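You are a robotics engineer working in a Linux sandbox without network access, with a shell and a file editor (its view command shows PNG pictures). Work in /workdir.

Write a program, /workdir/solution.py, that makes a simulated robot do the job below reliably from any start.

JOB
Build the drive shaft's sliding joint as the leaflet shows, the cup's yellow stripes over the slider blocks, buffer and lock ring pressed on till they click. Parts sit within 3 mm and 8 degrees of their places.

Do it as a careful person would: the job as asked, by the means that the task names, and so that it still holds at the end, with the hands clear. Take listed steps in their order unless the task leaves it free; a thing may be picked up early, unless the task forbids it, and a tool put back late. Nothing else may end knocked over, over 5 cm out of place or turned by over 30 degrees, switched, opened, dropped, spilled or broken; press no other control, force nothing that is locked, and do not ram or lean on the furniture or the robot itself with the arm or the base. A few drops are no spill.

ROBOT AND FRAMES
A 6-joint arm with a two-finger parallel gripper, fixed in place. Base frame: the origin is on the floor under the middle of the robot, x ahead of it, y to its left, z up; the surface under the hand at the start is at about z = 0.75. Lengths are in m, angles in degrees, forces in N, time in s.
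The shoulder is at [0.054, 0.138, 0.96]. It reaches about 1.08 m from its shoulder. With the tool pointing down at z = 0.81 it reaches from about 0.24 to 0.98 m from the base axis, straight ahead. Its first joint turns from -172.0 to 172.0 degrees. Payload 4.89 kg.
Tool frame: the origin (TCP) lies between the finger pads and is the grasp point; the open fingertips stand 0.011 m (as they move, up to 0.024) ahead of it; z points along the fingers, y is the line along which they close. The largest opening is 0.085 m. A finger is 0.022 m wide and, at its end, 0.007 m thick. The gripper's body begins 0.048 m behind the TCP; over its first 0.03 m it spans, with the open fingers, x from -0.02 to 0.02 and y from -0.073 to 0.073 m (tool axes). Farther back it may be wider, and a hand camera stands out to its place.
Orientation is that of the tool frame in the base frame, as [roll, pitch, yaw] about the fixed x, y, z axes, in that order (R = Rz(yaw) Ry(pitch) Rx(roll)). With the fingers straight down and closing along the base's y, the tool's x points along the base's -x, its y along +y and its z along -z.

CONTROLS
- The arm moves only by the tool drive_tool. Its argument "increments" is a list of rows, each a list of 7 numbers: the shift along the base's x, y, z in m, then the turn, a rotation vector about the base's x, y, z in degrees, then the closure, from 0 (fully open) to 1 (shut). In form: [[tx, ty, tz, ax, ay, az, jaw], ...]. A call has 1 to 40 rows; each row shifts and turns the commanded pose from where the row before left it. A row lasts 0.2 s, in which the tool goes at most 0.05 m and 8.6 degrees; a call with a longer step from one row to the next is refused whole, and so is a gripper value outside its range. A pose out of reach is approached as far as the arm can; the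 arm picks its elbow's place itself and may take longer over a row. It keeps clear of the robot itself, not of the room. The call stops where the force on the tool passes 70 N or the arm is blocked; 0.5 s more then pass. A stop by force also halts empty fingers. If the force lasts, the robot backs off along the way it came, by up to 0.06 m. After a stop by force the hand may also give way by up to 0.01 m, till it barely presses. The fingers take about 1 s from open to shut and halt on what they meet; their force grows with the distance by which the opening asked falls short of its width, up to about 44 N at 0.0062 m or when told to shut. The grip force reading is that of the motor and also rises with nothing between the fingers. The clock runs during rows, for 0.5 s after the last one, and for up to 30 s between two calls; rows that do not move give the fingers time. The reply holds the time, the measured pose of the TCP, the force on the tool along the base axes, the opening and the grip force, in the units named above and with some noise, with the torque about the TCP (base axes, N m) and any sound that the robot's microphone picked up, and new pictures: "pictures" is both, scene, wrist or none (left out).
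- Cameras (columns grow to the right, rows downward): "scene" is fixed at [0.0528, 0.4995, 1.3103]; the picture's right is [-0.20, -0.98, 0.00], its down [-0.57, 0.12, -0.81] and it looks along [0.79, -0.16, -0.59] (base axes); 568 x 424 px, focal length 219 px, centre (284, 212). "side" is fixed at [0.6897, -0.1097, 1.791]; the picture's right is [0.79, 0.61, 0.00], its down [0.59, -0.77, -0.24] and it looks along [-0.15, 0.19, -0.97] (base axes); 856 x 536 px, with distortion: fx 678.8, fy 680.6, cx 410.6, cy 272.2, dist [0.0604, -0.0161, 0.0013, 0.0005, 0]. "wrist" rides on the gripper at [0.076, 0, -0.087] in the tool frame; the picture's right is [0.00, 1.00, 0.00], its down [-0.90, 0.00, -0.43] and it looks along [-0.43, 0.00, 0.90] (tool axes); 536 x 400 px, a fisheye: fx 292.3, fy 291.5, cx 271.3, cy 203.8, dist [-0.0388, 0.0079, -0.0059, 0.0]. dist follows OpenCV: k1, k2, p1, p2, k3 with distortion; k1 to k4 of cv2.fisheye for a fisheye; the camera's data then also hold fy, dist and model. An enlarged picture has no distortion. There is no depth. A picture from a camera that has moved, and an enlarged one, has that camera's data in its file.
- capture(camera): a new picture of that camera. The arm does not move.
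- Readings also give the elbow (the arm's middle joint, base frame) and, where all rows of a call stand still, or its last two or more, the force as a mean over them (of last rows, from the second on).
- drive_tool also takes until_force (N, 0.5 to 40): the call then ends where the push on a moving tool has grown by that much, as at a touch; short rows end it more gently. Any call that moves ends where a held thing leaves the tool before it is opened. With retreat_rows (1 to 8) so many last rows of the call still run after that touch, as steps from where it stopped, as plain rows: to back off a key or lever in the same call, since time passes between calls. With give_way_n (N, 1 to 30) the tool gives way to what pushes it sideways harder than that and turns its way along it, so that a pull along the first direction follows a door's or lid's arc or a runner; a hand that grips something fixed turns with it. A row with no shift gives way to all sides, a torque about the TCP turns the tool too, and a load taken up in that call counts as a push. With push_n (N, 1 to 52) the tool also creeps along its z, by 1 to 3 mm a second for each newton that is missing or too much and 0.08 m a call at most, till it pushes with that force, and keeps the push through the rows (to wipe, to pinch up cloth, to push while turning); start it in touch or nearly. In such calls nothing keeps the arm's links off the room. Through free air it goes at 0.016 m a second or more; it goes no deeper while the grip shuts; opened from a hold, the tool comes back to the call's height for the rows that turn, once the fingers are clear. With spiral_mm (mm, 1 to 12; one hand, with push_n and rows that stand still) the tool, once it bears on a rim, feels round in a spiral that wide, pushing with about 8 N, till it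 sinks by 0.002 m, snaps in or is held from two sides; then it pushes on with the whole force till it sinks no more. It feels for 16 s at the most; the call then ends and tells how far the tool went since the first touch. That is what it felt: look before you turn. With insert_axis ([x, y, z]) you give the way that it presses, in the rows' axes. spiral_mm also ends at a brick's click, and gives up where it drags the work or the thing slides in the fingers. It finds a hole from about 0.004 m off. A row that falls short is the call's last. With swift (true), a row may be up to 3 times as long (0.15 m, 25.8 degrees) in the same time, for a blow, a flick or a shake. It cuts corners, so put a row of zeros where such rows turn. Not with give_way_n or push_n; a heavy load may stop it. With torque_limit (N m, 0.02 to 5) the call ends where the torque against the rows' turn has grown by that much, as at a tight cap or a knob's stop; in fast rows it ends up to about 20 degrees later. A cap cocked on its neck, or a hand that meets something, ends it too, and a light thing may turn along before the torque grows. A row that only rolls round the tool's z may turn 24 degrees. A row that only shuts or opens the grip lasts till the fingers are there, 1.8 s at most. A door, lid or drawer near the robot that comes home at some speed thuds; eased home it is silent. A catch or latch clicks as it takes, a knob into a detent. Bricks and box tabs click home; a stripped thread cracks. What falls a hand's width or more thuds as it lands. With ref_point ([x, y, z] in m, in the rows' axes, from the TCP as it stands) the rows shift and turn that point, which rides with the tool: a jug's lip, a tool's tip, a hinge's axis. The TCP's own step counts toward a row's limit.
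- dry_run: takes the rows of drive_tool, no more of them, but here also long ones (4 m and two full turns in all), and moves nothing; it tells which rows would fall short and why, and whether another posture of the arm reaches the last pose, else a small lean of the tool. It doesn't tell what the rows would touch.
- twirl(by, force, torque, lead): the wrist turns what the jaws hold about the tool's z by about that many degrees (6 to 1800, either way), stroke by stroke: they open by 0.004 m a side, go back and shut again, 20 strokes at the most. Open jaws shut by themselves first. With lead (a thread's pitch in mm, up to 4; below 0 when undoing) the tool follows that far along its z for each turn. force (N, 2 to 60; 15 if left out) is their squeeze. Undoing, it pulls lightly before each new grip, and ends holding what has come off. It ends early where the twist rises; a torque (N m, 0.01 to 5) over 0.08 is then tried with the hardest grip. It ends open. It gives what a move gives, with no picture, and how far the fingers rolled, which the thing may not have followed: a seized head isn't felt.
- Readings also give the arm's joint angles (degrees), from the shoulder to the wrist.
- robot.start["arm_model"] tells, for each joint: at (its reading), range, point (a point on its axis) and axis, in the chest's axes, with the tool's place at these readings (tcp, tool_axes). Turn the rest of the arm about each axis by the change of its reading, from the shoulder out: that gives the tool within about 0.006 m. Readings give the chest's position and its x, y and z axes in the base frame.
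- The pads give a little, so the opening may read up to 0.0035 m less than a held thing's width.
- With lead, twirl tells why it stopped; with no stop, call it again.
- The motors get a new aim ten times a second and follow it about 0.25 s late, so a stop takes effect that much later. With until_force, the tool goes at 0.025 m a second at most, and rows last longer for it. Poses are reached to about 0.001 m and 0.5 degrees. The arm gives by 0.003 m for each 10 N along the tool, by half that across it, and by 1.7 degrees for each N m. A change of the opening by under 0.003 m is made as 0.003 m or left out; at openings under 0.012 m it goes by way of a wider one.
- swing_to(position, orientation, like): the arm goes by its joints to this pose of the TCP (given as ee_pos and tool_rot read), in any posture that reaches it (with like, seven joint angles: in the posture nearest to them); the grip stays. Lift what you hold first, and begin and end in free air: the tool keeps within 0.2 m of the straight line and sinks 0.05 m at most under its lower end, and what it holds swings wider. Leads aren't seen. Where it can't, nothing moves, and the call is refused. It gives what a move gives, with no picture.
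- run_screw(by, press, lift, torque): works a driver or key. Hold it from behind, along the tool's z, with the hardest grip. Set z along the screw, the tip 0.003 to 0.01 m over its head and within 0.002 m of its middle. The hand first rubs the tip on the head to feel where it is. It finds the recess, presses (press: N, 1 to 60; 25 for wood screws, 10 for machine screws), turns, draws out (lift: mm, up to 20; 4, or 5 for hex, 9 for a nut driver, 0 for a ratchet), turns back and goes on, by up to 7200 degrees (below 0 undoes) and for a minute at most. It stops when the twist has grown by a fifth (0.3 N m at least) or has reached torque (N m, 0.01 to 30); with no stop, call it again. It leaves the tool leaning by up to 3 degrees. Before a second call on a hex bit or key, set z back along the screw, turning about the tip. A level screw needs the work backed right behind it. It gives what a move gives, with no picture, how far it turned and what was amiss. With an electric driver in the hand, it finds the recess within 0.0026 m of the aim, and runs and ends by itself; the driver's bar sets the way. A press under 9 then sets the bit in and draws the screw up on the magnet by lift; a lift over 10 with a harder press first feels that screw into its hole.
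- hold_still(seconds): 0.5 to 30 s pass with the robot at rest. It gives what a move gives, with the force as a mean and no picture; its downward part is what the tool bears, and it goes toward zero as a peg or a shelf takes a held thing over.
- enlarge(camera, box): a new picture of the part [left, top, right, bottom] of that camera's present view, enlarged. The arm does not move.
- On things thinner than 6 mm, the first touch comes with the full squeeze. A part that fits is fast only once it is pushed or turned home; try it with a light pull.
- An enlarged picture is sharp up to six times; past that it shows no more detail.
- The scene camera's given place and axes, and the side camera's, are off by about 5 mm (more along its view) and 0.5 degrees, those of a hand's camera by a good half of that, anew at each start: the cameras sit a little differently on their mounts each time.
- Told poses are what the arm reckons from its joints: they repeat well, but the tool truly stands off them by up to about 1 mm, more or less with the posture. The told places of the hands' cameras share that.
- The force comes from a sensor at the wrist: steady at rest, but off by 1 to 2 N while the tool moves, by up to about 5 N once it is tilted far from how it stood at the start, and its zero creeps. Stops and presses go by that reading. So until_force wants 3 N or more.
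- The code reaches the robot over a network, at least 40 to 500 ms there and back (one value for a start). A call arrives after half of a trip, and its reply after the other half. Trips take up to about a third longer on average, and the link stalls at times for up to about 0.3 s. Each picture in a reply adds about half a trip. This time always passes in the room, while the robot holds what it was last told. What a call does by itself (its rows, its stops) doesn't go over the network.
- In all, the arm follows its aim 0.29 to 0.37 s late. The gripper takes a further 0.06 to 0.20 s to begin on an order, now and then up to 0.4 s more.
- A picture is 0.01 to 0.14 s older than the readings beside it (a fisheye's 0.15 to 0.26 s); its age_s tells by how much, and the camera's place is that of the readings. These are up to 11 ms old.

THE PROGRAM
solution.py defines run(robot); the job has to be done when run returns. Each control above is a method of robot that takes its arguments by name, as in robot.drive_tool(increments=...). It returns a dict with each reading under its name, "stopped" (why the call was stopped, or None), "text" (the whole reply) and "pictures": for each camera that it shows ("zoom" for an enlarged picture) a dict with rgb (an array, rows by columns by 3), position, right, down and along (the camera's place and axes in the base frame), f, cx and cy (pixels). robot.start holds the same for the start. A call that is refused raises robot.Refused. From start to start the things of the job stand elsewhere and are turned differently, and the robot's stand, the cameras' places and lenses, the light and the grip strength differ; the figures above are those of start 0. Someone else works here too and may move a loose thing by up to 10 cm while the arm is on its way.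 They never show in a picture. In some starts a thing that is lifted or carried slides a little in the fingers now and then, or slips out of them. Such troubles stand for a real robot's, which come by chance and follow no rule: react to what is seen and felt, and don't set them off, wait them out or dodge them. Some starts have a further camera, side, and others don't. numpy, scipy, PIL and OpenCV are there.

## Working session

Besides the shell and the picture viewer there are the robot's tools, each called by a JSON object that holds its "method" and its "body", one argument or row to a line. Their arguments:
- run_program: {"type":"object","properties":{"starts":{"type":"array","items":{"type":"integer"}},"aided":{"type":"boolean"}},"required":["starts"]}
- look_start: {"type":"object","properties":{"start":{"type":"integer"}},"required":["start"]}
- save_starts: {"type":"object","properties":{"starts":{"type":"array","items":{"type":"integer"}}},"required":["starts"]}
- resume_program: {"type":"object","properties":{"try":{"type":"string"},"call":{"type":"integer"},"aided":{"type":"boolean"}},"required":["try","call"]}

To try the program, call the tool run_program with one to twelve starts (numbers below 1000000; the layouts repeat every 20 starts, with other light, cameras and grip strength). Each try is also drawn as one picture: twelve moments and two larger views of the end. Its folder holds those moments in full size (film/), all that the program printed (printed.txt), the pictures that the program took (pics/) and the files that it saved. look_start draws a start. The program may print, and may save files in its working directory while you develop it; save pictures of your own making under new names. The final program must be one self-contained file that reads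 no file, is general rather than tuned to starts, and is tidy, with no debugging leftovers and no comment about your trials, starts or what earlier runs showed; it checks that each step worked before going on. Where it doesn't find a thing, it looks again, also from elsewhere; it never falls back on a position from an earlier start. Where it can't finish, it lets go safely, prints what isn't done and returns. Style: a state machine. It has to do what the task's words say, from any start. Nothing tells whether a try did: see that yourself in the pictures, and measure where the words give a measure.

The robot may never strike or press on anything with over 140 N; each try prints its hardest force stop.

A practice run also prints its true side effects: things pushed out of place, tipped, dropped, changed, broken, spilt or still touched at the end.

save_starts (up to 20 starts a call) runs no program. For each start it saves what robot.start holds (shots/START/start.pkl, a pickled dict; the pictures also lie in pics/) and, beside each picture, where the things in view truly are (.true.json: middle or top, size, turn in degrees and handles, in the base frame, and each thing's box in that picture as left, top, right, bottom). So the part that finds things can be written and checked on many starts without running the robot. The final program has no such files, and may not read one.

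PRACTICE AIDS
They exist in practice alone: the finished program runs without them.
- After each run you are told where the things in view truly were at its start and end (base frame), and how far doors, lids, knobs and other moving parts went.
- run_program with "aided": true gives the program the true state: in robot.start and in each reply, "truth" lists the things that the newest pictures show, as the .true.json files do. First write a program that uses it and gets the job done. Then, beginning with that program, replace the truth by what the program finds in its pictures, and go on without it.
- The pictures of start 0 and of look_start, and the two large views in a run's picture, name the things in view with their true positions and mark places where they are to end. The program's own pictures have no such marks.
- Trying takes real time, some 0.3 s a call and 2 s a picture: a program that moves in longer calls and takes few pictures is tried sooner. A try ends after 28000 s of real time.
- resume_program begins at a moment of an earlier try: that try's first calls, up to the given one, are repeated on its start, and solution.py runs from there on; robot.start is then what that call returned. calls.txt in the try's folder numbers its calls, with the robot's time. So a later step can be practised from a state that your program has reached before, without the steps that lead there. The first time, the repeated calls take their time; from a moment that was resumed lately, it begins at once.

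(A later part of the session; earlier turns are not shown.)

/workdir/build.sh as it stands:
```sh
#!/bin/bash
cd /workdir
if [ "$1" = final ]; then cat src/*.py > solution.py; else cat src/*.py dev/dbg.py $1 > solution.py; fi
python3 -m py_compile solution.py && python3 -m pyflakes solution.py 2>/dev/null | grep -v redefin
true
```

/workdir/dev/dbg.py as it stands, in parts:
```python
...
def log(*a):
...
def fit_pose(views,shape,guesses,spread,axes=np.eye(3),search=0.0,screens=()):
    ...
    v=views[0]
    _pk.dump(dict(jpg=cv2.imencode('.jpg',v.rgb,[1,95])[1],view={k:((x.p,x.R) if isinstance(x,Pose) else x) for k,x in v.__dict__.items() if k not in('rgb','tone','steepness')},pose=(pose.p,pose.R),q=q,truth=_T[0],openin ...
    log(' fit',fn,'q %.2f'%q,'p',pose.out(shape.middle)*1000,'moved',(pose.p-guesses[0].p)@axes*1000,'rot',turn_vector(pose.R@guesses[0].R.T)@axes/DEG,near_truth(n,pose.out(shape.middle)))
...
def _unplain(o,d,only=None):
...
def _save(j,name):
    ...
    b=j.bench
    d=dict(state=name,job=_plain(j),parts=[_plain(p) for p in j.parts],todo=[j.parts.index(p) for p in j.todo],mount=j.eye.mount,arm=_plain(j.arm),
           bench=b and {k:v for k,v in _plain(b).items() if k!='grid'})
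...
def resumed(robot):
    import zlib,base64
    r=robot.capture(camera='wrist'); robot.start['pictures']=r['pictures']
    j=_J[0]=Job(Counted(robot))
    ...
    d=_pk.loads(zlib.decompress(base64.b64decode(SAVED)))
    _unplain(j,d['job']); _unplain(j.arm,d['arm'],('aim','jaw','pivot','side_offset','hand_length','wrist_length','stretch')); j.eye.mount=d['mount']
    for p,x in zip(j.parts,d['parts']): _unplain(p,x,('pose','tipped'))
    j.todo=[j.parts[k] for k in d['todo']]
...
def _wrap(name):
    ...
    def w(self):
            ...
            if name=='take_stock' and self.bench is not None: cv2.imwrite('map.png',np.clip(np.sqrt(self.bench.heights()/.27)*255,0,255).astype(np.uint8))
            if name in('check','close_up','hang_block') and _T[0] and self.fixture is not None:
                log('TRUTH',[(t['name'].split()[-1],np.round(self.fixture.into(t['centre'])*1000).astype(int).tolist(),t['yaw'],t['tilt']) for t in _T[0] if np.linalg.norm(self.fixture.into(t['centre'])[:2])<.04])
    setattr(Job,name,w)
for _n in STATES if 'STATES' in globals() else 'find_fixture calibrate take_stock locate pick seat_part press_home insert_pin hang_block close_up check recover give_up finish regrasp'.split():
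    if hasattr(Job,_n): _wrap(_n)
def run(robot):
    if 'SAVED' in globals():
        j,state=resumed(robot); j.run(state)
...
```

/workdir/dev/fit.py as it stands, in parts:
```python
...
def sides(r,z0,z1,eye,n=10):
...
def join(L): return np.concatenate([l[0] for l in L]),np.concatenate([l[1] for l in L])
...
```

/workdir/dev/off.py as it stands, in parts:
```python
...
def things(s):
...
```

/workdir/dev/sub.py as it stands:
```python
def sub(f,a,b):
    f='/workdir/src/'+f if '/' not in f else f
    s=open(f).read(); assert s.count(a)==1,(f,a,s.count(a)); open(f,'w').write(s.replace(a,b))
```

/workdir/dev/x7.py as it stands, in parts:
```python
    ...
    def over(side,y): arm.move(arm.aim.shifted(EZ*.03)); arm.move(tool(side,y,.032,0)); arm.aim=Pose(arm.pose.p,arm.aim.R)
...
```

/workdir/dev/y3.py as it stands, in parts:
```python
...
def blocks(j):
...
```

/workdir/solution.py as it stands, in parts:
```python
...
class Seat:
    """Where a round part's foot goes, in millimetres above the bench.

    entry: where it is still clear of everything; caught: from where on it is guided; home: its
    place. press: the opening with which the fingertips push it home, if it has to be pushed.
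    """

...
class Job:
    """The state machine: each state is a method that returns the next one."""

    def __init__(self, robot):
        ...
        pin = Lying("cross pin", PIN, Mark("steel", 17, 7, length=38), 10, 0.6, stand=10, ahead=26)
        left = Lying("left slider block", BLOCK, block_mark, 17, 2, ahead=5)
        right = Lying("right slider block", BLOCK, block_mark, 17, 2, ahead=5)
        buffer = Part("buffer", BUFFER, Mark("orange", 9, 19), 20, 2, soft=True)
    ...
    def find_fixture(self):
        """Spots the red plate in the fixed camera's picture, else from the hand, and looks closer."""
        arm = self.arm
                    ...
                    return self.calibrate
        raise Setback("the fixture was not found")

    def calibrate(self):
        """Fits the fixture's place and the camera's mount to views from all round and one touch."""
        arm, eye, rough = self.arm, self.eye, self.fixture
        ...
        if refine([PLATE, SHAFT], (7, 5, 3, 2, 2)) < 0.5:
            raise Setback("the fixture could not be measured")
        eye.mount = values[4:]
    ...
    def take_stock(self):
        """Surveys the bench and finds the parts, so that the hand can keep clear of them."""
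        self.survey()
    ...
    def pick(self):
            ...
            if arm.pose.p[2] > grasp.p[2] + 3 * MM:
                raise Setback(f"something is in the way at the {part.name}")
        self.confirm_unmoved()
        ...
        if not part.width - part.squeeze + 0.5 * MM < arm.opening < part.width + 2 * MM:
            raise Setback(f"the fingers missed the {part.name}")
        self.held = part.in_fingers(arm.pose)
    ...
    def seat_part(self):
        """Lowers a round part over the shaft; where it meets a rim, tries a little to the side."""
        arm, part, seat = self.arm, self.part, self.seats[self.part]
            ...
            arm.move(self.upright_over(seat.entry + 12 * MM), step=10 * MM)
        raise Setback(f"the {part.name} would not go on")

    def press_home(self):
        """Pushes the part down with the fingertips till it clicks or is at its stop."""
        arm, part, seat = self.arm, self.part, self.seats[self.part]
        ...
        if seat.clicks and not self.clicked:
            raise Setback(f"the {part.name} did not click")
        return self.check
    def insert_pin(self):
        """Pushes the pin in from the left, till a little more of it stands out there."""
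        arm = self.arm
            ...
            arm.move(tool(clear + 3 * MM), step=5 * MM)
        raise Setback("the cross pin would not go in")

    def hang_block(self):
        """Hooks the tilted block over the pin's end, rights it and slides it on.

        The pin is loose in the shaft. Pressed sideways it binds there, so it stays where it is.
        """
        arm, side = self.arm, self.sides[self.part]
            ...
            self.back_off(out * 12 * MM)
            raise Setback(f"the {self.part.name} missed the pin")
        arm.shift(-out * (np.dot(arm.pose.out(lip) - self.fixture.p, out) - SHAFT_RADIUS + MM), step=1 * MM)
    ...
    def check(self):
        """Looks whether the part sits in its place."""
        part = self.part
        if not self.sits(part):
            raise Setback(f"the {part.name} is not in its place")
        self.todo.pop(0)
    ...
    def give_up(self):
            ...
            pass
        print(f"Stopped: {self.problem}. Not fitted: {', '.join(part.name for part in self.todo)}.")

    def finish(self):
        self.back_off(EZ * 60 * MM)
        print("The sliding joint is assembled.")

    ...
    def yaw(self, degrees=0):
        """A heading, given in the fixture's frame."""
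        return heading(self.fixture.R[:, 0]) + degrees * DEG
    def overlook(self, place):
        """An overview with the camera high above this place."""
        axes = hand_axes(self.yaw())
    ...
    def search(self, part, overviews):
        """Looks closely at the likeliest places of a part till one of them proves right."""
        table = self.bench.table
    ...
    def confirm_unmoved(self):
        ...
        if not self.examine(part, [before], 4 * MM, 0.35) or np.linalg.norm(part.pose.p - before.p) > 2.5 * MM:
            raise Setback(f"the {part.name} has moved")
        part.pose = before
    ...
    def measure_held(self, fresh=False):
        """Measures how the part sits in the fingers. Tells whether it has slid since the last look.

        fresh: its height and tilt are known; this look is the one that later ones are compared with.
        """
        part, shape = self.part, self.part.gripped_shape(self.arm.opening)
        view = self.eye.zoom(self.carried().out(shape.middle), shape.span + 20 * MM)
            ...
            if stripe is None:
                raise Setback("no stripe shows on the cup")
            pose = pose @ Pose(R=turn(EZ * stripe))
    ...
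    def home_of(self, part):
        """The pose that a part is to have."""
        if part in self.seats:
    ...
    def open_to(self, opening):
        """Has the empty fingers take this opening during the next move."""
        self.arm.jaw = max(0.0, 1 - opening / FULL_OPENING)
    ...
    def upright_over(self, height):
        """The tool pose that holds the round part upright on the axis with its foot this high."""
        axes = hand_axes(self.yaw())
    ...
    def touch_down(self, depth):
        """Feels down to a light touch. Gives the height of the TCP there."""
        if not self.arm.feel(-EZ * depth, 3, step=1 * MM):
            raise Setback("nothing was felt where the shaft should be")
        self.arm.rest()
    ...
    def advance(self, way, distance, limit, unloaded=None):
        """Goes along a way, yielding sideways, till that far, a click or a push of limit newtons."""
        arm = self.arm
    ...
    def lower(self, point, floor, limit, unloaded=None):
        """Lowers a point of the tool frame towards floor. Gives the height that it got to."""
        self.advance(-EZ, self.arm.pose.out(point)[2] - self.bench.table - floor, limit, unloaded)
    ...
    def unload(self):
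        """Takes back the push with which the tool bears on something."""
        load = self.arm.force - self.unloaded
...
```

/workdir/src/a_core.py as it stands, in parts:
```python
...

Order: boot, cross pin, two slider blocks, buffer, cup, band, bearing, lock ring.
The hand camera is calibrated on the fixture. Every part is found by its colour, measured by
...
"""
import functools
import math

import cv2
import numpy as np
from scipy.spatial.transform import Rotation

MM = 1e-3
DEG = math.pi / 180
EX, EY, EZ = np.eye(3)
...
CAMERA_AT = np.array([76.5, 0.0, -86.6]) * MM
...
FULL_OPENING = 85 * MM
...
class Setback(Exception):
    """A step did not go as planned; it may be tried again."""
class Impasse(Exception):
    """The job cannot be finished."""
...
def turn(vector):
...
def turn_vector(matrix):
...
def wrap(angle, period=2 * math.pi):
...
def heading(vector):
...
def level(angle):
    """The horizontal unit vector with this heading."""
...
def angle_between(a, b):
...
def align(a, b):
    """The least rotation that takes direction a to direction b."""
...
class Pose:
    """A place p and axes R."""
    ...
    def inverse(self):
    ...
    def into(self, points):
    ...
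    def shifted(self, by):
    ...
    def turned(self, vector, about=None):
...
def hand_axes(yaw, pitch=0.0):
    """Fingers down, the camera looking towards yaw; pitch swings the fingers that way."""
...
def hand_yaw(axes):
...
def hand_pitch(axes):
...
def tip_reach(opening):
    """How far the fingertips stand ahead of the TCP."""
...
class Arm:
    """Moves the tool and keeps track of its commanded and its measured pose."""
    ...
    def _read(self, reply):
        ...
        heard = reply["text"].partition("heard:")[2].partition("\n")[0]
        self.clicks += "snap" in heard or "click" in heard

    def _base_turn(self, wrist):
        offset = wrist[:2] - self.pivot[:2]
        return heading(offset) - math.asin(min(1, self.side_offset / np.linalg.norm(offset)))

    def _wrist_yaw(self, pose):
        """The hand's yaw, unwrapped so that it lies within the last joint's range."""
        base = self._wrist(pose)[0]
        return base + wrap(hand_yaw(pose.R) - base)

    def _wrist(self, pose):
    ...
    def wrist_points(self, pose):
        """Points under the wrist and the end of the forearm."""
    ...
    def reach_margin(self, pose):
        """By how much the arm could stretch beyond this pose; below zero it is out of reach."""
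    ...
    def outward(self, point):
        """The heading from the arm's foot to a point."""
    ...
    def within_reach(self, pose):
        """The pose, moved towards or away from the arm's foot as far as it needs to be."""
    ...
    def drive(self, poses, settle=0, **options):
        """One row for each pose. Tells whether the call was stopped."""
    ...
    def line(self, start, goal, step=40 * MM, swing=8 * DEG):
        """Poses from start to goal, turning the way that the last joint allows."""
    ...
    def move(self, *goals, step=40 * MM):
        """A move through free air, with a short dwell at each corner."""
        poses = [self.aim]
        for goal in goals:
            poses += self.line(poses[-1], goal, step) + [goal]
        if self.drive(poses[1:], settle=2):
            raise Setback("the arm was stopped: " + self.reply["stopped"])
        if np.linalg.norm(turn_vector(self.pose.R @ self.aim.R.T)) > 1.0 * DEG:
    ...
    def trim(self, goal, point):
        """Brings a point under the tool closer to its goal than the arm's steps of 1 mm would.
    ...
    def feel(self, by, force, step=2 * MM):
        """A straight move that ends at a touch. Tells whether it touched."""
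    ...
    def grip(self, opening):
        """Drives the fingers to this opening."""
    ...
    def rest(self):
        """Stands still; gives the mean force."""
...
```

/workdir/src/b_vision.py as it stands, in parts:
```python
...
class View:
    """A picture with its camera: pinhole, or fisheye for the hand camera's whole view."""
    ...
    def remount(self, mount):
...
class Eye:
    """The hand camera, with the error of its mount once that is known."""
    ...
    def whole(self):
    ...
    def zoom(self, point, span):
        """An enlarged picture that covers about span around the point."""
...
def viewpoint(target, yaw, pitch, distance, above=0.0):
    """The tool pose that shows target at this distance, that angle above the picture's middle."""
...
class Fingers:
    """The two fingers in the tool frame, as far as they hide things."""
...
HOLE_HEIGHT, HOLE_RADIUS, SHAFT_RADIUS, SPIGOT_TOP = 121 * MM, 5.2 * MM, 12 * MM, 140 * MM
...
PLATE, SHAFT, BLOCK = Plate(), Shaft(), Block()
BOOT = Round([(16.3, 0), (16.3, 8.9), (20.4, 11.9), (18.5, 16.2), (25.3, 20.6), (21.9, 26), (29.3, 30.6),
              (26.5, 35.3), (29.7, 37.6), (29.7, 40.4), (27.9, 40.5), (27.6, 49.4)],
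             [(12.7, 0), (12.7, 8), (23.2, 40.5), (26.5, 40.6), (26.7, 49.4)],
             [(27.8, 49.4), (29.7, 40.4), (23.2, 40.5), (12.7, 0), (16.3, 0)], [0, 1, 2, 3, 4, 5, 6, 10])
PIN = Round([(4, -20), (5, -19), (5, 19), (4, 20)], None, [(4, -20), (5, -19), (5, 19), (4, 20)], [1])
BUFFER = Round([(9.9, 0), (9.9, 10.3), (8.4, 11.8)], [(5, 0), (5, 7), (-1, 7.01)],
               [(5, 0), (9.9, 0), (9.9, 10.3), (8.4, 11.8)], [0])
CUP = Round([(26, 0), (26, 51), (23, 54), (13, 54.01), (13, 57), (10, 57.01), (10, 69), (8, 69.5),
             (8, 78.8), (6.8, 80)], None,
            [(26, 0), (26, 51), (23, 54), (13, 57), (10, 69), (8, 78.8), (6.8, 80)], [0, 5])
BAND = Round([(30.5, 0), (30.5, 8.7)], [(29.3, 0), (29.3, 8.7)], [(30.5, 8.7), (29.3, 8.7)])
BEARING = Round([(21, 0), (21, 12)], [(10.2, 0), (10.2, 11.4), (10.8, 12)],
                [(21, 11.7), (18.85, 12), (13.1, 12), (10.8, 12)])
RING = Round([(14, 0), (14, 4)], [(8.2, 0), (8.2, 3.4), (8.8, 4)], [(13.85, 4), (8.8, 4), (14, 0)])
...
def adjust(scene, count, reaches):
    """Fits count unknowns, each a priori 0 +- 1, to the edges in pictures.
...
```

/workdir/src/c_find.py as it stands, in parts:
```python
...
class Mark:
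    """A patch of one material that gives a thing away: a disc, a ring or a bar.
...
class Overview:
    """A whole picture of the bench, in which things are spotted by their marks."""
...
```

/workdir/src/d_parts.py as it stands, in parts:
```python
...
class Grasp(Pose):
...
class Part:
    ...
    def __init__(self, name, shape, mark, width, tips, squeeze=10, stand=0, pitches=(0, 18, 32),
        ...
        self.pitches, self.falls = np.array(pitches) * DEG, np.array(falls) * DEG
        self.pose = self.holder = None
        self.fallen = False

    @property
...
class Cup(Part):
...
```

```bash
cd /workdir && cat > src/e_job.py <<'E'


# ---------------------------------------------------------------- the job

PLATE_MARK = Mark("red", 10, 90, length=124)
TABLE_GUESS = 0.75
FINGER_ROOM = 10 * MM
STIFFNESS = 2.4 / MM
PIN_HALF = 20 * MM
BLOCK_LIP = np.array([0, 5.2, 4]) * MM
OVER_BLOCKS = 130.3 * MM
NUDGES = np.array([(0, 0), (0, 0), (0, 1), (0, -1), (1, 0), (-1, 0), (0, 2), (0, -2)]) * 1.2 * MM
TRIES = 8

# How far a guess may be off in a fit: three shifts and three turns.
ON_BENCH = (3 * MM, 3 * MM, 0.4 * MM, 0.002, 0.002, 0.12)
FALLEN = (3 * MM, 3 * MM, 1.5 * MM, 0.08, 0.08, 0.12)
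HELD_FAST = (1.5 * MM, 0.7 * MM, 0.05 * MM, 0.002, 0.002, 0.002)
HELD_LOOSELY = (2 * MM, 0.7 * MM, 3 * MM, 0.002, 0.08, 0.002)
ON_SHAFT = (0.5 * MM, 0.5 * MM, 2 * MM, 0.01, 0.01, 0.001)
ON_PIN = (0.5 * MM, 2 * MM, 0.3 * MM, 0.01, 0.08, 0.03)


class Seat:
    """Where a round part's foot goes, in millimetres above the bench.

    entry: where it is still clear of everything; caught: from where on it is guided; home: its
    place. press: the opening with which the fingertips push it home, if it has to be pushed.
    """

    def __init__(self, entry, caught, home, push=8, press=None, clicks=False):
        self.entry, self.caught, self.home = np.array([entry, caught, home]) * MM
        self.push, self.press, self.clicks = push, press and press * MM, clicks


class Job:
    """The state machine: each state is a method that returns the next one."""

    def __init__(self, robot):
        self.arm = Arm(robot)
        self.eye = Eye(self.arm)
        block_mark = Mark("brass", 10, 14)
        boot = Part("boot", BOOT, Mark("black", 30, 50, gap=10), 59, 34, squeeze=9, soft=True,
                    falls=(67, 180), waist=39)
        pin = Lying("cross pin", PIN, Mark("steel", 12, 7, length=38), 10, 0.6, stand=10, falls=(72,), ahead=26)
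        left = Lying("left slider block", BLOCK, block_mark, 17, 2, falls=(0,), ahead=5)
        right = Lying("right slider block", BLOCK, block_mark, 17, 2, falls=(0,), ahead=5)
        buffer = Part("buffer", BUFFER, Mark("orange", 9, 19), 20, 2, soft=True, falls=(90, 180), waist=5.5)
        cup = Cup("cup", CUP, Mark("steel", 56, 46, gap=8), 52, 30, pitches=(0, 18), falls=(90,), waist=34)
        band = Part("band", BAND, Mark("thin", 6, 63, hole=56), 61, 1.5, squeeze=4, pitches=(-35,))
        bearing = Part("bearing", BEARING, Mark("blue", 12, 38, hole=26), 42, 2)
        ring = Part("lock ring", RING, Mark("brass", 12, 32, gap=12), 28, 0.6, stand=12, falls=(12, 28))
        self.parts = [boot, pin, left, right, buffer, cup, band, bearing, ring]
        self.pin, self.cup, self.sides = pin, cup, {left: 1, right: -1}
        self.seats = {boot: Seat(140, 59, 55.5, push=5),
                      buffer: Seat(140, 136, 132.8, press=2, clicks=True),
                      cup: Seat(145, 99.5, 97),
                      band: Seat(177, 99, 96, push=4),
                      bearing: Seat(177, 164.5, 154.7, push=12, press=22),
                      ring: Seat(177, 173, 167.2, push=10, press=18.5, clicks=True)}
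        self.todo = list(self.parts)
        self.fixture = self.bench = self.axis = None
        self.overviews = []
        self.pin_offset = 0.0
        self.block_line = None
        self.grasp = self.held = None
        self.held_share = 0.0
        self.unloaded = np.zeros(3)
        self.grasps_tried = []
        self.setbacks = self.misses = 0
        self.problem = None

    @property
    def part(self):
        return self.todo[0]

    def run(self, state):
        while state:
            try:
                state = state()
            except (Setback, self.arm.robot.Refused) as trouble:
                self.setbacks += 1
                self.problem = trouble
                state = self.recover if self.setbacks <= TRIES else self.give_up
            except Impasse as trouble:
                self.problem = trouble
                state = self.give_up

    # ---- states: getting to know the bench

    def find_fixture(self):
        """Spots the red plate in the fixed camera's picture, else from the hand, and looks closer."""
        arm = self.arm
        scene = Overview(View(arm.robot.capture(camera="scene")["pictures"]["scene"]))
        hints = [place for _, place, _ in scene.spot(PLATE_MARK, TABLE_GUESS, [0.5, 0], 0.7, 3)]
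        hints += [arm.pivot * [1, 1, 0] + 0.58 * level(angle * DEG) + EZ * TABLE_GUESS for angle in (0, -40, 40)]
        arm.grip(FULL_OPENING)
        for hint in hints:
            arm.move(arm.within_reach(viewpoint(hint, arm.outward(hint), 0, 0.42, 12 * DEG)))
            for _, place, angle in Overview(self.eye.whole()).spot(PLATE_MARK, TABLE_GUESS, hint, 0.3, 2):
                yaw = arm.outward(place) + wrap(angle + math.pi / 2 - arm.outward(place), math.pi)
                guesses = [Pose([*place[:2], TABLE_GUESS], turn(EZ * (yaw + k * DEG))) for k in (0, -6, 6)]
                pose, share = fit_pose([self.eye.zoom(place, 0.24)], PLATE, guesses,
                                       (0.01, 0.01, 0.005, 0.001, 0.001, 0.1), search=15 * MM)
                if share > 0.55:
                    self.fixture = Pose(pose.p, turn(EZ * heading(pose.R[:, 0])))
                    return self.calibrate
        raise Setback("the fixture was not found")

    def calibrate(self):
        """Fits the fixture's place and the camera's mount to views from all round and one touch."""
        arm, eye, rough = self.arm, self.eye, self.fixture
        views = []
        for yaw, pitch, distance, above in [(0, 0, 0.2, 20), (0, 25, 0.2, 0), (-90, 25, 0.2, 0), (-90, 0, 0.16, 0),
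                                            (0, 0, 0.16, 0), (90, 0, 0.16, 0), (90, 25, 0.2, 0)]:
            arm.move(viewpoint(rough.out(SHAFT.middle), self.yaw(yaw), pitch * DEG, distance, above * DEG))
            views += [(eye.zoom(rough.out(EZ * 0.03), 0.2), PLATE), (eye.zoom(rough.out(SHAFT.middle), 0.06), SHAFT)]
        values = np.array([*rough.p, self.yaw(), *eye.mount])
        spread = np.array([0.01, 0.01, 1e-5, 0.05, 0.004, 0.004, 0.004, 0.006, 0.006, 0.006])

        def refine(shapes, reaches):
            def scene(x):
                trial = values + x * spread
                pose = Pose(trial[:3], turn(EZ * trial[3]))
                for view, _ in views:
                    view.remount(trial[4:])
                return [(view, shape, pose, [(SHAFT, pose)]) for view, shape in views if shape in shapes]
            x, shares = adjust(scene, len(spread), reaches)
            values[:] += x * spread
            return np.mean(shares)

        refine([PLATE], (22, 14, 8, 5, 3))
        arm.move(Pose([*values[:2], values[2] + SPIGOT_TOP + 40 * MM], hand_axes(self.yaw())))
        arm.grip(2 * MM)
        values[2] = self.touch_down(35 * MM) - tip_reach(arm.opening) - SPIGOT_TOP
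        arm.shift(EZ * 30 * MM)
        arm.grip(FULL_OPENING)
        refine([PLATE], (14, 8, 5, 3))
        if refine([PLATE, SHAFT], (7, 5, 3, 2, 2)) < 0.5:
            raise Setback("the fixture could not be measured")
        eye.mount = values[4:]
        self.fixture = Pose(values[:3], turn(EZ * values[3]))
        self.axis = self.fixture.p
        self.bench = Bench(self.fixture, self.parts)
        self.setbacks = 0
        return self.take_stock

    def take_stock(self):
        """Surveys the bench and finds the parts, so that the hand can keep clear of them."""
        self.survey()
        for part in self.todo:
            self.search(part, self.overviews)
        return self.locate

    # ---- states: taking a part

    def locate(self):
        """Makes sure that the next part's place is known: looks near where it last was, then all over."""
        part = self.part
        if part.pose is None and part.last_place is not None:
            self.search(part, [self.overlook(part.last_place - 0.1 * self.fixture.R[:, 0])])
        for shift in (0.0, 0.12):
            if part.pose is None:
                self.survey(shift)
                self.search(part, self.overviews)
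                part.fallen |= part.pose is None
        if part.pose is None:
            raise Impasse(f"the {part.name} was not found")
        return self.line_up if part is self.cup and self.block_line is None else self.approach

    def approach(self):
        """Hovers over the part and looks at it, till the grasp that it calls for stays the same."""
        arm, part = self.arm, self.part
        if len(self.grasps_tried) > TRIES:
            raise Impasse(f"no good grip was had on the {part.name}")
        self.open_to(part.width + FINGER_ROOM)
        self.grasp = self.best_grasp()
        for _ in range(3):
            self.travel(arm.within_reach(self.grasp.shifted(EZ * 60 * MM)))
            if not self.examine(part, part.middle, 10 * MM):
                part.pose = None
                raise Setback(f"the {part.name} is not where it was")
            self.grasp = self.best_grasp()
            if np.linalg.norm(turn_vector(self.grasp.R @ arm.pose.R.T)) < 15 * DEG:
                return self.pick
        self.travel(arm.within_reach(self.grasp.shifted(EZ * 60 * MM)))
        return self.pick

    def pick(self):
        """Goes down to the part, watching that it stays, and grips it."""
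        arm, part, grasp = self.arm, self.part, self.grasp
        arm.place(grasp.shifted(EZ * (part.shape.span / 2 + 5 * MM)))
        self.confirm_unmoved()
        self.grasps_tried.append(grasp)
        arm.feel(EZ * (grasp.p[2] - arm.pose.p[2]), 5, step=4 * MM)
        if arm.pose.p[2] > grasp.p[2] + (3 if part.steady else 7) * MM:
            raise Setback(f"something is in the way at the {part.name}")
        self.confirm_unmoved()
        arm.grip(part.width - part.squeeze)
        if not arm.gripping or arm.opening > part.width + 2 * MM:
            part.pose, part.fallen = None, True
            raise Setback(f"the fingers missed the {part.name}")
        self.held = part.in_fingers(arm.pose) if part.steady else part.centred(arm.pose, part.pose.R)
        part.pose = None
        if not part.steady:
            return self.set_down
        self.measure_held(fresh=True)
        if part in self.seats:
            return self.seat_cup if part is self.cup else self.seat_part
        return self.insert_pin if part is self.pin else self.hang_block

    def set_down(self):
        """Stands the held part on a bare piece of the bench, from where it is taken afresh."""
        arm, part, bench = self.arm, self.part, self.bench
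        points, middle = self.body(part.width + FINGER_ROOM), self.held.out(part.shape.middle)
        poses = []
        for spot in bench.free_spots(arm.pose.p, part.shape.span / 2 + 30 * MM)[:60:2]:
            for yaw in np.arange(0, 360, 30) * DEG:
                axes = hand_axes(yaw, self.grasp.release_pitch)
                height = bench.table + 12 * MM - (points @ axes[2]).min()
                poses.append(Pose([*(spot - axes @ middle)[:2], height], axes))
        if not poses:
            raise Impasse(f"there is no room to set the {part.name} down")
        self.travel(self.roomiest(poses, points, lambda pose: 5 * np.linalg.norm(pose.p - arm.pose.p)))
        self.advance(-EZ, 24 * MM, 6)
        self.let_go(50 * MM)
        part.fallen = True
        return self.locate

    # ---- states: fitting a part

    def seat_part(self):
        """Lowers a round part over the shaft; where it meets a rim, tries a little to the side."""
        arm, part, seat = self.arm, self.part, self.seats[self.part]
        self.travel(self.upright_over(seat.entry + 12 * MM))
        for _ in range(5):
            self.measure_held()
            nudge, clicks = [*NUDGES[self.misses % len(NUDGES)], 0], arm.clicks
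            arm.place(self.upright_over(seat.entry + 4 * MM).shifted(nudge), self.held.p)
            if self.lower(self.held.p, seat.home - 2 * MM, seat.push) < seat.caught:
                clicked = arm.clicks > clicks
                self.let_go(max(part.shape.top, self.bench.shaft_top - seat.home) + 10 * MM)
                return self.press_home if seat.press and not clicked else self.check
            self.misses += 1
            arm.move(self.upright_over(seat.entry + 12 * MM), step=10 * MM)
        raise Setback(f"the {part.name} would not go on")

    def press_home(self):
        """Pushes the part down with the fingertips till it clicks or is at its stop."""
        arm, part, seat = self.arm, self.part, self.seats[self.part]
        start = max(self.bench.shaft_top, seat.caught + part.shape.top) + 4 * MM
        yaw = arm.outward(self.axis) + wrap(self.setbacks * 60 * DEG, math.pi)
        above = Pose(self.axis + EZ * (start + tip_reach(seat.press)), hand_axes(yaw))
        self.travel(above.shifted(EZ * 10 * MM))
        arm.grip(seat.press)
        arm.place(above)
        clicks, tips = arm.clicks, EZ * tip_reach(seat.press)
        floor = seat.home + part.shape.top - 2.5 * MM
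        height = self.lower(tips, floor, 30) - part.shape.top
        if arm.clicks == clicks and (seat.clicks or height > seat.home + 0.7 * MM):
            height = self.lower(tips, floor, 58, self.unloaded) - part.shape.top
        at_stop = height < seat.home + 0.7 * MM and (arm.force - self.unloaded)[2] > 20
        self.unload()
        arm.shift(EZ * 25 * MM)
        if seat.clicks and arm.clicks == clicks and not at_stop:
            raise Setback(f"the {part.name} did not click")
        return self.check

    def insert_pin(self):
        """Pushes the pin in from the left, till a little more of it stands out there."""
        arm = self.arm

        def tool(offset, aside=0.0, up=0.0):
            place = self.fixture.out([aside, offset, HOLE_HEIGHT + up])
            return Pose(place, lying(self.yaw(-90))) @ self.held.inverse()

        clear, goal = SHAFT_RADIUS + PIN_HALF + 3 * MM, 2 * MM
        self.travel(tool(clear + 45 * MM))
        for _ in range(5):
            arm.move(tool(clear + 3 * MM), step=10 * MM)
            self.measure_held()
            arm.place(tool(clear, *NUDGES[self.misses % len(NUDGES)]), self.held.out(EZ * PIN_HALF))
            self.advance(-self.fixture.R[:, 1], clear - goal, 9)
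            if self.fixture.into(self.carried().p)[1] < goal + 1.5 * MM:
                self.let_go(35 * MM)
                return self.check
            self.misses += 1
        arm.move(tool(clear + 3 * MM), step=10 * MM)
        raise Setback("the cross pin would not go in")

    def hang_block(self):
        """Hooks the tilted block over the pin's end, rights it and slides it on.

        The pin is loose in the shaft. Pressed sideways it binds there, so it stays where it is.
        """
        arm, side = self.arm, self.sides[self.part]
        out, across = side * self.fixture.R[:, 1], self.fixture.R[:, 0]
        upright, lean = lying(heading(-out)), np.cross(out, EZ) * 22 * DEG
        end = PIN_HALF + side * self.pin_offset

        def tool(distance, up, tilt):
            lip = self.fixture.out(EZ * (HOLE_HEIGHT + 4.5 * MM + up)) + out * distance
            return Pose(lip, turn(tilt) @ upright) @ Pose(-BLOCK_LIP) @ self.held.inverse()

        self.travel(Pose(self.fixture.out(EZ * (SPIGOT_TOP + 15 * MM)), upright) @ self.held.inverse())
        self.measure_held()
        self.touch_down(16 * MM)
        gap = self.fixture.into(self.carried().p)[2] - self.part.width / 2 - SPIGOT_TOP
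        self.held = self.held.shifted(-arm.pose.R.T @ EZ * gap)
        arm.shift(EZ * 6 * MM)
        self.measure_held(fresh=True)
        self.unloaded = arm.force
        lip = self.held.out(BLOCK_LIP)
        arm.move(tool(end + 8 * MM, 30 * MM, 0 * lean), tool(end + 6 * MM, 2 * MM, lean), step=15 * MM)
        arm.place(tool(end + 2 * MM, 1.5 * MM, lean), lip)
        arm.shift(-out * 6 * MM, step=2 * MM)
        arm.shift(-EZ * 4 * MM, step=1 * MM)
        hooked = arm.aim
        arm.drive([hooked.turned(-lean * k / 6, hooked.out(lip)) for k in range(1, 7)], settle=3)
        load = (arm.force - self.unloaded)[2]
        arm.shift(across * 2.5 * MM + EZ * MM, step=2 * MM)
        for _ in range(4):
            if (arm.force - self.unloaded)[2] > 1.0:
                arm.shift(EZ * MM)
        if load < 2 or np.dot(arm.force - self.unloaded, across) > -1.5:
            self.back_off(out * 12 * MM)
            raise Setback(f"the {self.part.name} missed the pin")
        arm.shift(-out * (np.dot(arm.pose.out(lip) - self.fixture.p, out) - SHAFT_RADIUS + MM), step=1 * MM)
        self.let_go(30 * MM)
        return self.close_up

    def close_up(self):
        """Pushes the pin and the blocks up to their places; a first block leaves more pin for the second."""
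        self.pinch_pin(*((43 * MM, -MM) if self.sides.get(self.part) == 1 else (39 * MM, 0)))
        return self.check

    def line_up(self):
        """Has the blocks stand square and close to the shaft, and notes the line on which they lie."""
        places, rolls = self.measure_blocks()
        for _ in range(2):
            rolled = {side: roll for side, roll in rolls.items() if abs(roll) > 3 * DEG}
            if not rolled and max(abs(place[1]) for place in places.values()) < 17.2 * MM:
                break
            for side, roll in rolled.items():
                self.square_block(side, roll)
            self.pinch_pin(39 * MM, 0)
            places, rolls = self.measure_blocks()
        self.block_line = self.yaw(90 + np.clip(heading(places[1] - places[-1]) / DEG - 90, -2.5, 2.5))
        return self.approach

    def seat_cup(self):
        """Feels for the shaft's middle with the cup's bore, then lowers the cup's slot over the blocks."""
        arm, seat = self.arm, self.seats[self.cup]
        self.travel(self.upright_over(seat.entry + 12 * MM))
        self.measure_held()
        foot = self.held.p
        arm.place(self.upright_over(seat.entry + 4 * MM), foot)
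        if self.lower(foot, OVER_BLOCKS + 3 * MM, 3) < OVER_BLOCKS + 5 * MM:
            arm.place(self.upright_over(OVER_BLOCKS), foot)
            middle = self.axis + EZ * OVER_BLOCKS
            for way in (level(self.block_line), level(self.block_line - math.pi / 2)):
                touches = []
                for distance in (2.4 * MM, -2.4 * MM):
                    arm.shift(middle + way * distance - self.carried().p, step=2 * MM)
                    touches.append(np.dot(self.carried().p - middle, way))
                middle = middle + way * np.mean(touches)
                arm.place(self.upright_over(OVER_BLOCKS).shifted((middle - self.axis) * [1, 1, 0]), foot)
            arm.trim(middle, foot)
            arm.shift(-EZ * 4 * MM, step=1 * MM)
            if self.lower(foot, seat.home - 2 * MM, 4, self.unloaded) < seat.caught:
                self.let_go(CUP.top + 10 * MM)
                return self.check
        self.block_line = None
        self.back_off(EZ * 30 * MM)
        raise Setback("the cup would not go on")

    def check(self):
        """Looks whether the part sits in its place."""
        part = self.part
        pose = self.find_on_shaft([self.home_of(part)])
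        if pose is None or not self.is_home(pose):
            raise Setback(f"the {part.name} is not in its place")
        if part is self.cup:
            self.axis = np.array([*pose.out(EZ * CUP.top)[:2], self.bench.table])
        if part in self.seats:
            self.bench.shaft_top = max(self.bench.shaft_top, self.seats[part].home + part.shape.top)
        self.todo.pop(0)
        self.setbacks, self.misses, self.grasps_tried = 0, 0, []
        return self.locate if self.todo else self.finish

    # ---- states: setbacks and the end

    def recover(self):
        """Gets clear and takes the step up again from wherever the part is now."""
        arm, part = self.arm, self.part
        arm.rest()
        if self.held is not None and arm.gripping:
            self.back_off(EZ * 5 * MM)
            return self.set_down
        if self.held is not None:
            part.last_place, part.fallen, self.held = self.carried().p, True, None
        arm.grip(arm.opening + 8 * MM)
        self.back_off(EZ * 50 * MM)
        if self.bench is None:
            return self.find_fixture
        near_shaft = part.last_place is not None and np.linalg.norm((part.last_place - self.axis)[:2]) < 45 * MM
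        return self.look_at_shaft if part.pose is None and near_shaft else self.locate

    def look_at_shaft(self):
        """Goes on with a part that has stayed on the shaft, at its place or short of it."""
        part, home, seat = self.part, self.home_of(self.part), self.seats.get(self.part)
        way = EZ if seat else self.fixture.R[:, 1] * self.sides.get(part, 1)
        distances = np.arange(0, seat.entry - seat.home if seat else 22 * MM, 7 * MM)
        pose = self.find_on_shaft([home.shifted(way * distance) for distance in distances])
        if pose is None:
            part.fallen = True
            return self.locate
        if not seat or seat.press:
            return self.press_home if seat else self.close_up
        if self.is_home(pose):
            return self.check
        part.pose, part.steady, self.block_line = pose, False, None
        self.grasp = self.best_grasp()
        self.open_to(part.width + FINGER_ROOM)
        self.travel(self.grasp.shifted(EZ * 60 * MM))
        return self.pick

    def give_up(self):
        """Sets down what is held, gets clear and tells what is left to do."""
        try:
            if self.held is not None and self.arm.gripping:
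                self.set_down()
            self.back_off(EZ * 80 * MM)
        except (Setback, Impasse, self.arm.robot.Refused):
            pass
        print(f"Stopped: {self.problem}. Not fitted: {', '.join(part.name for part in self.todo)}.")

    def finish(self):
        self.back_off(EZ * 60 * MM)
        print("The sliding joint is assembled.")

    # ---- looking at the bench

    def yaw(self, degrees=0):
        """A heading, given in the fixture's frame."""
        return heading(self.fixture.R[:, 0]) + degrees * DEG

    def overlook(self, place):
        """An overview with the camera high above this place."""
        axes = hand_axes(self.yaw())
        camera = np.array([*place[:2], self.bench.table + 0.42])
        self.open_to(FULL_OPENING)
        self.travel(self.arm.within_reach(Pose(camera - axes @ CAMERA_AT, axes)))
        return Overview(self.eye.whole())

    def survey(self, shift=0.0):
        self.overviews = [self.overlook(self.fixture.out([x - shift / 2, way * (y + shift), 0]))
                          for x, way in [(-0.24, 1), (-0.06, -1), (0.12, 1)] for y in (-0.32, 0, 0.32)]
        self.bench.carve(self.overviews)
        for part in self.todo:
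            if part.pose is not None:
                self.bench.account_for(part)

    def search(self, part, overviews):
        """Looks closely at the likeliest places of a part till one of them proves right."""
        arm, bench = self.arm, self.bench
        hints = [(score, place) for overview in overviews for score, place, _ in overview.spot(
            part.mark, bench.table, overview.view.camera.p + 0.1 * self.fixture.R[:, 0], 0.3)]
        if part.last_place is not None:
            last = np.array([*part.last_place[:2], bench.table + part.mark.height])
            hints = [(score / (1 + np.linalg.norm(place - last) / 0.15), place) for score, place in hints]
            hints.append((0.15, last))
        ruled_out, looks = [other.middle for other in self.todo if other.pose is not None], 0
        for _, place in sorted(hints, key=lambda hint: -hint[0]):
            if (looks == 6 or any(np.linalg.norm((place - other)[:2]) < 14 * MM for other in ruled_out)
                    or np.linalg.norm((place - self.axis)[:2]) < 35 * MM or bench.at(bench.from_edge, place) < 0.09):
                continue
            looks += 1
            ruled_out.append(place)
            self.travel(arm.within_reach(viewpoint(place, arm.outward(place), 0, 0.33, 4 * DEG)))
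            if self.examine(part, place, (26 if part.fallen else 16) * MM):
                return

    def fingers(self, view):
        return [(Fingers(self.arm.opening), view.tool)]

    def examine(self, part, place, search):
        """Fits the ways in which a part may rest to an enlarged picture. Tells whether it is there."""
        bench, shape = self.bench, part.shape
        view = self.eye.zoom(place, shape.span + 2 * search + 10 * MM)
        floors, tilts, clear = {0.0, part.stand}, [part.attitude], True
        if part.fallen:
            clear = bench.bare_around(part, place, shape.span / 2 + 5 * MM)
            floors, tilts = [0.0] if clear else np.arange(0, 13, 4) * MM, [part.attitude, *part.falls]
        fits = []
        for floor, tilt in itertools.product(floors, tilts):
            plain = tilt == part.attitude
            pose, share = fit_pose([view], shape, part.resting(place, bench.table + floor, tilt),
                                   ON_BENCH if plain else FALLEN, search=search, screens=self.fingers(view))
            fits.append((share + 0.06 * plain, pose, plain))
        merit, pose, plain = max(fits, key=lambda fit: fit[0])
        if merit < 0.5:
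            return False
        part.seen(view, pose)
        part.steady, part.last_place = plain and clear, part.middle
        bench.account_for(part)
        return True

    def confirm_unmoved(self):
        part = self.part
        if part.steady:
            view = self.eye.zoom(part.middle, part.shape.span + 18 * MM)
            pose, share = fit_pose([view], part.shape, [part.pose], ON_BENCH, search=4 * MM, screens=self.fingers(view))
            if share < 0.35 or np.linalg.norm(pose.p - part.pose.p) > 2.5 * MM:
                part.pose = None
                raise Setback(f"the {part.name} has moved")

    # ---- looking at the hand and the assembly

    def carried(self):
        return self.arm.pose @ self.held

    def measure_held(self, fresh=False):
        """Measures how the part sits in the fingers.

        fresh: its height and tilt are known; this look is the one that later ones are compared with.
        A big part that has slid since is measured anew; a small one has to be taken afresh.
        """
        part, shape = self.part, self.part.gripped_shape(self.arm.opening)
        view = self.eye.zoom(self.carried().out(shape.middle), shape.span + 20 * MM)
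        guess, axes, screens = view.tool @ self.held, view.tool.R, self.fingers(view)
        pose, share = fit_pose([view], shape, [guess], HELD_FAST, axes, 3 * MM, screens)
        slid = not fresh and abs(np.dot(pose.p - guess.p, axes[:, 0])) > 0.6 * MM
        if slid or not fresh and share < self.held_share - 0.15:
            pads = view.tool.out(EZ * 15 * MM)
            guesses = [guess.turned(axes[:, 1] * k * DEG, pads) for k in (0, -6, 6, -12, 12, -20, 20)]
            loose, loose_share = fit_pose([view], shape, guesses, HELD_LOOSELY, axes, 12 * MM, screens)
            slid |= loose_share > share + 0.15
            if slid and loose_share > share + 0.03:
                pose, share = loose, loose_share
        if share < 0.35 or slid and (shape.middle[2] < 20 * MM or angle_between(pose.R[:, 2], guess.R[:, 2]) > 6 * DEG):
            raise Setback(f"the {part.name} does not sit well in the fingers")
        if part is self.cup:
            stripe = part.stripe(view, pose)
            if stripe is None:
                raise Setback("no stripe shows on the cup")
            pose = pose @ Pose(R=turn(EZ * stripe))
        if fresh or slid:
            self.held, self.held_share = view.tool.inverse() @ pose, share
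            self.held.p[1] -= self.held.out(shape.middle)[1]

    def home_of(self, part):
        """The pose that a part is to have."""
        if part in self.seats:
            return Pose(self.axis + EZ * self.seats[part].home, self.fixture.R)
        offset = self.sides[part] * (SHAFT_RADIUS + 4.3 * MM) if part in self.sides else self.pin_offset
        return self.fixture @ Pose([0, offset, HOLE_HEIGHT - 0.4 * MM], lying(math.pi / 2))

    def is_home(self, pose):
        home = self.home_of(self.part)
        if self.part is self.pin:
            return abs(self.pin_offset) < 4.5 * MM
        return np.linalg.norm(pose.p - home.p) < 2.2 * MM and angle_between(pose.R[:, 2], home.R[:, 2]) < 6 * DEG

    def assembly(self, without):
        """The shaft and the parts that are on it, as things that hide others."""
        fitted = [part for part in self.parts if part not in self.todo and part is not without]
        return [(SHAFT, self.fixture), *((part.shape, self.home_of(part)) for part in fitted)]

    def find_on_shaft(self, guesses):
        """Looks at the assembly. Gives the pose in which the part shows there, or None."""
        part, axes = self.part, self.fixture.R
        middles = np.array([guess.out(part.shape.middle) for guess in guesses])
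        target = self.fixture.out(EZ * max(0.12, middles[:, 2].mean() - self.bench.table))
        self.open_to(FULL_OPENING)
        self.travel(viewpoint(target, self.yaw(), 20 * DEG, 0.2))
        span = max(part.shape.span + 25 * MM, 70 * MM) + np.linalg.norm(middles[-1] - middles[0])
        view = self.eye.zoom(middles.mean(0), span)
        pose, share = fit_pose([view], part.shape, guesses, ON_SHAFT if part in self.seats else ON_PIN, axes,
                               5 * MM, self.assembly(part) + self.fingers(view))
        if share < 0.4:
            return None
        if part is self.pin:
            self.pin_offset = self.fixture.into(pose.p)[1]
        elif self.sides.get(part) == 1:
            pin, share = fit_pose([view], PIN, [self.home_of(self.pin)], ON_PIN, axes, 5 * MM,
                                  self.assembly(self.pin) + [(BLOCK, pose)])
            if share > 0.3:
                self.pin_offset = self.fixture.into(pin.p)[1]
        return pose

    def measure_blocks(self):
        """For each side, the block's place in the fixture's frame and its roll about the pin."""
        middle, axes = self.fixture.out(EZ * HOLE_HEIGHT), self.fixture.R
        self.open_to(FULL_OPENING)
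        self.travel(viewpoint(middle, self.yaw(), -25 * DEG, 0.18))
        from_above, places, rolls = self.eye.zoom(middle, 60 * MM), {}, {}
        for block, side in self.sides.items():
            home = self.home_of(block)
            self.travel(viewpoint(home.p, self.yaw(-90 * side), 25 * DEG, 0.19))
            guesses = [home.turned(axes[:, 1] * roll * DEG) for roll in range(-45, 45, 9)]
            pose, share = fit_pose([self.eye.zoom(home.p, 50 * MM), from_above], BLOCK, guesses, ON_PIN, axes,
                                   3 * MM, self.assembly(block))
            if share < 0.35:
                raise Setback(f"the {block.name} does not show on the pin")
            places[side] = self.fixture.into(pose.p)
            rolls[side] = wrap(math.atan2(np.dot(pose.R[:, 1], axes[:, 0]), pose.R[2, 1]), math.pi / 2)
        return places, rolls

    # ---- moving

    def open_to(self, opening):
        """Has the empty fingers take this opening during the next move."""
        self.arm.jaw = max(0.0, 1 - opening / FULL_OPENING)

    def body(self, opening):
        """Points on the hand and on what it holds, in the tool frame."""
        points = hand_points(opening)
        return points if self.held is None else np.concatenate([points, self.held.out(self.part.shape.corners)])

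    def roomiest(self, poses, points, penalty):
        """The tool pose that is within reach and keeps these points and the wrist farthest from things."""
        arm, bench = self.arm, self.bench
        heights = bench.heights(without=self.part)
        near, far = bench.widen(heights, 3 * MM), bench.widen(heights, 12 * MM)

        def cost(pose):
            placed = np.concatenate([pose.out(points), arm.wrist_points(pose)])
            return (300 * bench.clash(near, placed) + 10 * bench.clash(far, placed) + penalty(pose)
                    + 2 * abs(hand_pitch(pose.R)) + 0.3 * abs(wrap(hand_yaw(pose.R) - arm.outward(pose.p))))

        poses = [pose for pose in poses if min(arm.reach_margin(pose.shifted(EZ * up)) for up in (0, 40 * MM)) > 0]
        if not poses:
            raise Impasse(f"the {self.part.name} is out of reach")
        return min(poses, key=cost)

    def best_grasp(self):
        def repeats(grasp):
            return sum(np.linalg.norm(grasp.p - tried.p) < 8 * MM
                       and np.linalg.norm(turn_vector(grasp.R @ tried.R.T)) < 25 * DEG for tried in self.grasps_tried)

        return self.roomiest(self.part.grasps(), hand_points(self.part.width + FINGER_ROOM), repeats)

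    def travel(self, goal):
        """Goes up, across and down to the goal. A held part stays as low as the things on the way allow."""
        arm, bench, empty = self.arm, self.bench, self.held is None
        floor, step = (100 * MM, 36 * MM) if empty else (22 * MM, 15 * MM)
        heights = np.maximum(bench.widen(bench.heights(), 15 * MM), floor)
        points = self.body(max(arm.opening, arm.asked))
        way, levels = [arm.aim, *arm.line(arm.aim, goal, step)], []
        for pose in way:
            depth = bench.depths(heights, np.concatenate([pose.out(points), arm.wrist_points(pose)])).max()
            levels.append(max(min(pose.p[2] + depth, bench.table + 0.34), pose.p[2] if empty else 0))
        levels = maximum_filter1d(levels, 5)
        levels = np.minimum(np.maximum.accumulate(levels), np.maximum.accumulate(levels[::-1])[::-1])
        way = [arm.within_reach(Pose([*pose.p[:2], z], pose.R)) for pose, z in zip(way, levels)]
        arm.follow([way[0], *way, way[-1], goal], 1.25 * step)

    def upright_over(self, height):
        """The tool pose that holds the round part upright on the axis with its foot this high."""
        axes = hand_axes(self.yaw(), self.grasp.release_pitch)
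        axes = align(axes @ self.held.R[:, 2], EZ) @ axes
        if self.part is self.cup:
            axes = turn(EZ * wrap(self.block_line - heading(axes @ self.held.R[:, 0]), math.pi)) @ axes
        return Pose(self.axis + EZ * height - axes @ self.held.p, axes)

    def pinch_pin(self, opening, offset):
        """Closes the fingers along the pin to this opening, about a point this far left of the shaft."""
        place = self.fixture.out([0, offset, HOLE_HEIGHT - 8 * MM + tip_reach(opening)])
        around = Pose(place, hand_axes(self.yaw()))
        self.open_to(FULL_OPENING)
        self.travel(around.shifted(EZ * 35 * MM))
        self.arm.place(around)
        self.arm.grip(opening + 14 * MM)
        self.arm.grip(opening)
        self.arm.grip(opening + 12 * MM)
        self.arm.shift(EZ * 35 * MM)

    def square_block(self, side, roll):
        """Grips a block that has rolled about the pin by its flats, and turns it level."""
        arm, middle = self.arm, self.fixture.out([0, side * 23.5 * MM, HOLE_HEIGHT])
        square = Pose(middle + EZ * (tip_reach(2 * BLOCK.half) - 4 * MM), hand_axes(self.yaw(-90 * side)))
        lean = self.fixture.R[:, 1] * np.clip(roll, -30 * DEG, 30 * DEG)
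        leaning = square.turned(lean, middle)
        self.open_to(30 * MM)
        self.travel(leaning.shifted(-leaning.R[:, 2] * 30 * MM))
        arm.place(leaning)
        arm.grip(13 * MM)
        arm.drive([square.turned(lean * k / 8, middle) for k in range(7, -1, -1)], settle=3)
        arm.grip(26 * MM)
        arm.shift(EZ * 35 * MM)

    def touch_down(self, depth):
        """Feels down to a light touch. Gives the height of the TCP there."""
        if not self.arm.feel(-EZ * depth, 3, step=1 * MM):
            raise Setback("nothing was felt where the shaft should be")
        self.arm.rest()
        return self.arm.pose.p[2]

    def advance(self, way, distance, limit, unloaded=None):
        """Goes along a way, yielding sideways, till that far, a click or a push of limit newtons."""
        arm = self.arm
        self.unloaded = arm.rest() if unloaded is None else unloaded
        start, clicks = arm.pose.p, arm.clicks
        for _ in range(40):
            if self.held is not None and not arm.gripping:
                raise Setback(f"the {self.part.name} slipped out of the fingers")
            left = distance - np.dot(arm.pose.p - start, way)
            load = arm.force - self.unloaded
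            push = -np.dot(load, way)
            if left < 0.6 * MM or push > limit or arm.clicks > clicks:
                break
            if push < 1.5 and left > 3 * MM:
                arm.feel(way * left, min(limit, 5), step=2 * MM)
                arm.shift(way * MM * bool(arm.reply["stopped"]))
            else:
                aside = load + push * way
                step = np.clip(min((limit - push) / STIFFNESS + 0.5 * MM, left + push / STIFFNESS), MM, 3 * MM)
                arm.shift(way * step + 0.6 * aside / STIFFNESS * (np.linalg.norm(aside) > 2), step=2 * MM)

    def lower(self, point, floor, limit, unloaded=None):
        """Lowers a point of the tool frame towards floor. Gives the height that it got to."""
        self.advance(-EZ, self.arm.pose.out(point)[2] - self.bench.table - floor, limit, unloaded)
        return self.arm.pose.out(point)[2] - self.bench.table

    def unload(self):
        """Takes back the push with which the tool bears on something."""
        load = self.arm.force - self.unloaded
        if np.linalg.norm(load) > 2.5:
            self.arm.shift(0.8 * load / STIFFNESS, step=4 * MM)

    def let_go(self, rise):
        """Eases off, unless that would lift the heavy cup again, opens the fingers and rises."""
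        if self.part is not self.cup:
            self.unload()
        self.arm.grip(self.part.width + 8 * MM)
        self.part.last_place, self.held = self.carried().out(self.part.shape.middle), None
        self.back_off(EZ * rise)

    def back_off(self, by):
        self.arm.shift(self.arm.within_reach(self.arm.aim.shifted(by)).p - self.arm.aim.p, step=15 * MM)


def run(robot):
    job = Job(robot)
    job.run(job.find_fixture)
E
python3 - <<'E'
exec(open('/workdir/dev/sub.py').read())
sub('a_core.py',"import functools\n","import functools\nimport itertools\n")
sub('a_core.py',"from scipy.spatial","from scipy.ndimage import maximum_filter1d\nfrom scipy.spatial")
sub('a_core.py','''        self.clicks += "snap" in heard or "click" in heard
''','''        self.clicks += "snap" in heard or "click" in heard

    @property
    def asked(self):
        """The opening that the fingers were last told to take."""
        return FULL_OPENING * (1 - self.jaw)

    @property
    def gripping(self):
        return self.opening > self.asked + 0.6 * MM and self.reply["gripper_force"] > 1.5
''')
sub('a_core.py','''        poses = [self.aim]
        for goal in goals:
            poses += self.line(poses[-1], goal, step) + [goal]
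        if self.drive(poses[1:], settle=2):
''','''        way = [self.aim]
        for goal in goals:
            way += self.line(way[-1], goal, step) + [goal]
        self.follow(way[1:], step)

    def follow(self, way, step):
        """Goes through free air along poses of which each is turned but little from the last."""
        poses = [self.aim]
        for pose in way:
            count = max(1, math.ceil(np.linalg.norm(pose.p - poses[-1].p) / step - 1e-6))
            poses += [Pose(place, pose.R) for place in np.linspace(poses[-1].p, pose.p, count + 1)[1:]]
        if self.drive(poses[1:], settle=3):
''')
sub('d_parts.py','''        self.pose = self.holder = None
        self.fallen = False
''','''        self.pose = self.last_place = self.holder = None
        self.fallen, self.steady = False, True
''')
sub('/workdir/dev/dbg.py',"('pose','tipped')","('pose','fallen','holder','steady','last_place')")
sub('/workdir/dev/dbg.py',"'find_fixture calibrate take_stock locate pick seat_part press_home insert_pin hang_block close_up check recover give_up finish regrasp'","'find_fixture calibrate take_stock locate approach pick set_down seat_part press_home insert_pin hang_block close_up line_up seat_cup check recover look_at_shaft give_up finish'")
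sub('/workdir/dev/dbg.py',"not in('rgb','tone','steepness')","not in('rgb','tone','edge_maps')")
sub('/workdir/dev/dbg.py',"if name in('check','close_up','hang_block') and","if name in('check','hang_block','line_up','seat_cup') and")
sub('/workdir/dev/dbg.py',"_unplain(j,d['job']); ","_unplain(j,d['job']); j.grasp=j.grasp and Grasp(j.grasp.p,j.grasp.R,d['rp']); ")
sub('/workdir/dev/dbg.py',"d=dict(state=name,","d=dict(rp=j.grasp and j.grasp.release_pitch,state=name,")
s=open('/workdir/dev/dbg.py').read()
s=s.replace("def run(robot):\n    if 'SAVED'","""_mb=Job.measure_blocks
def _mb2(self):
    p,r=_mb(self); log('NOTE blocks',p[1]*1000,p[-1]*1000,'rolls %.1f %.1f'%(r[1]/DEG,r[-1]/DEG),'line %.1f'%(heading(p[1]-p[-1])/DEG)); return p,r
Job.measure_blocks=_mb2
def run(robot):
    if 'SAVED'""")
open('/workdir/dev/dbg.py','w').write(s)
E
./build.sh
```

```text
(no output)
```

```bash
cd /workdir && python3 - <<'E'
exec(open('/workdir/dev/sub.py').read())
sub('e_job.py',"        self.arm.grip(opening + 14 * MM)\n","")
E
./build.sh
```

```text
(no output)
```

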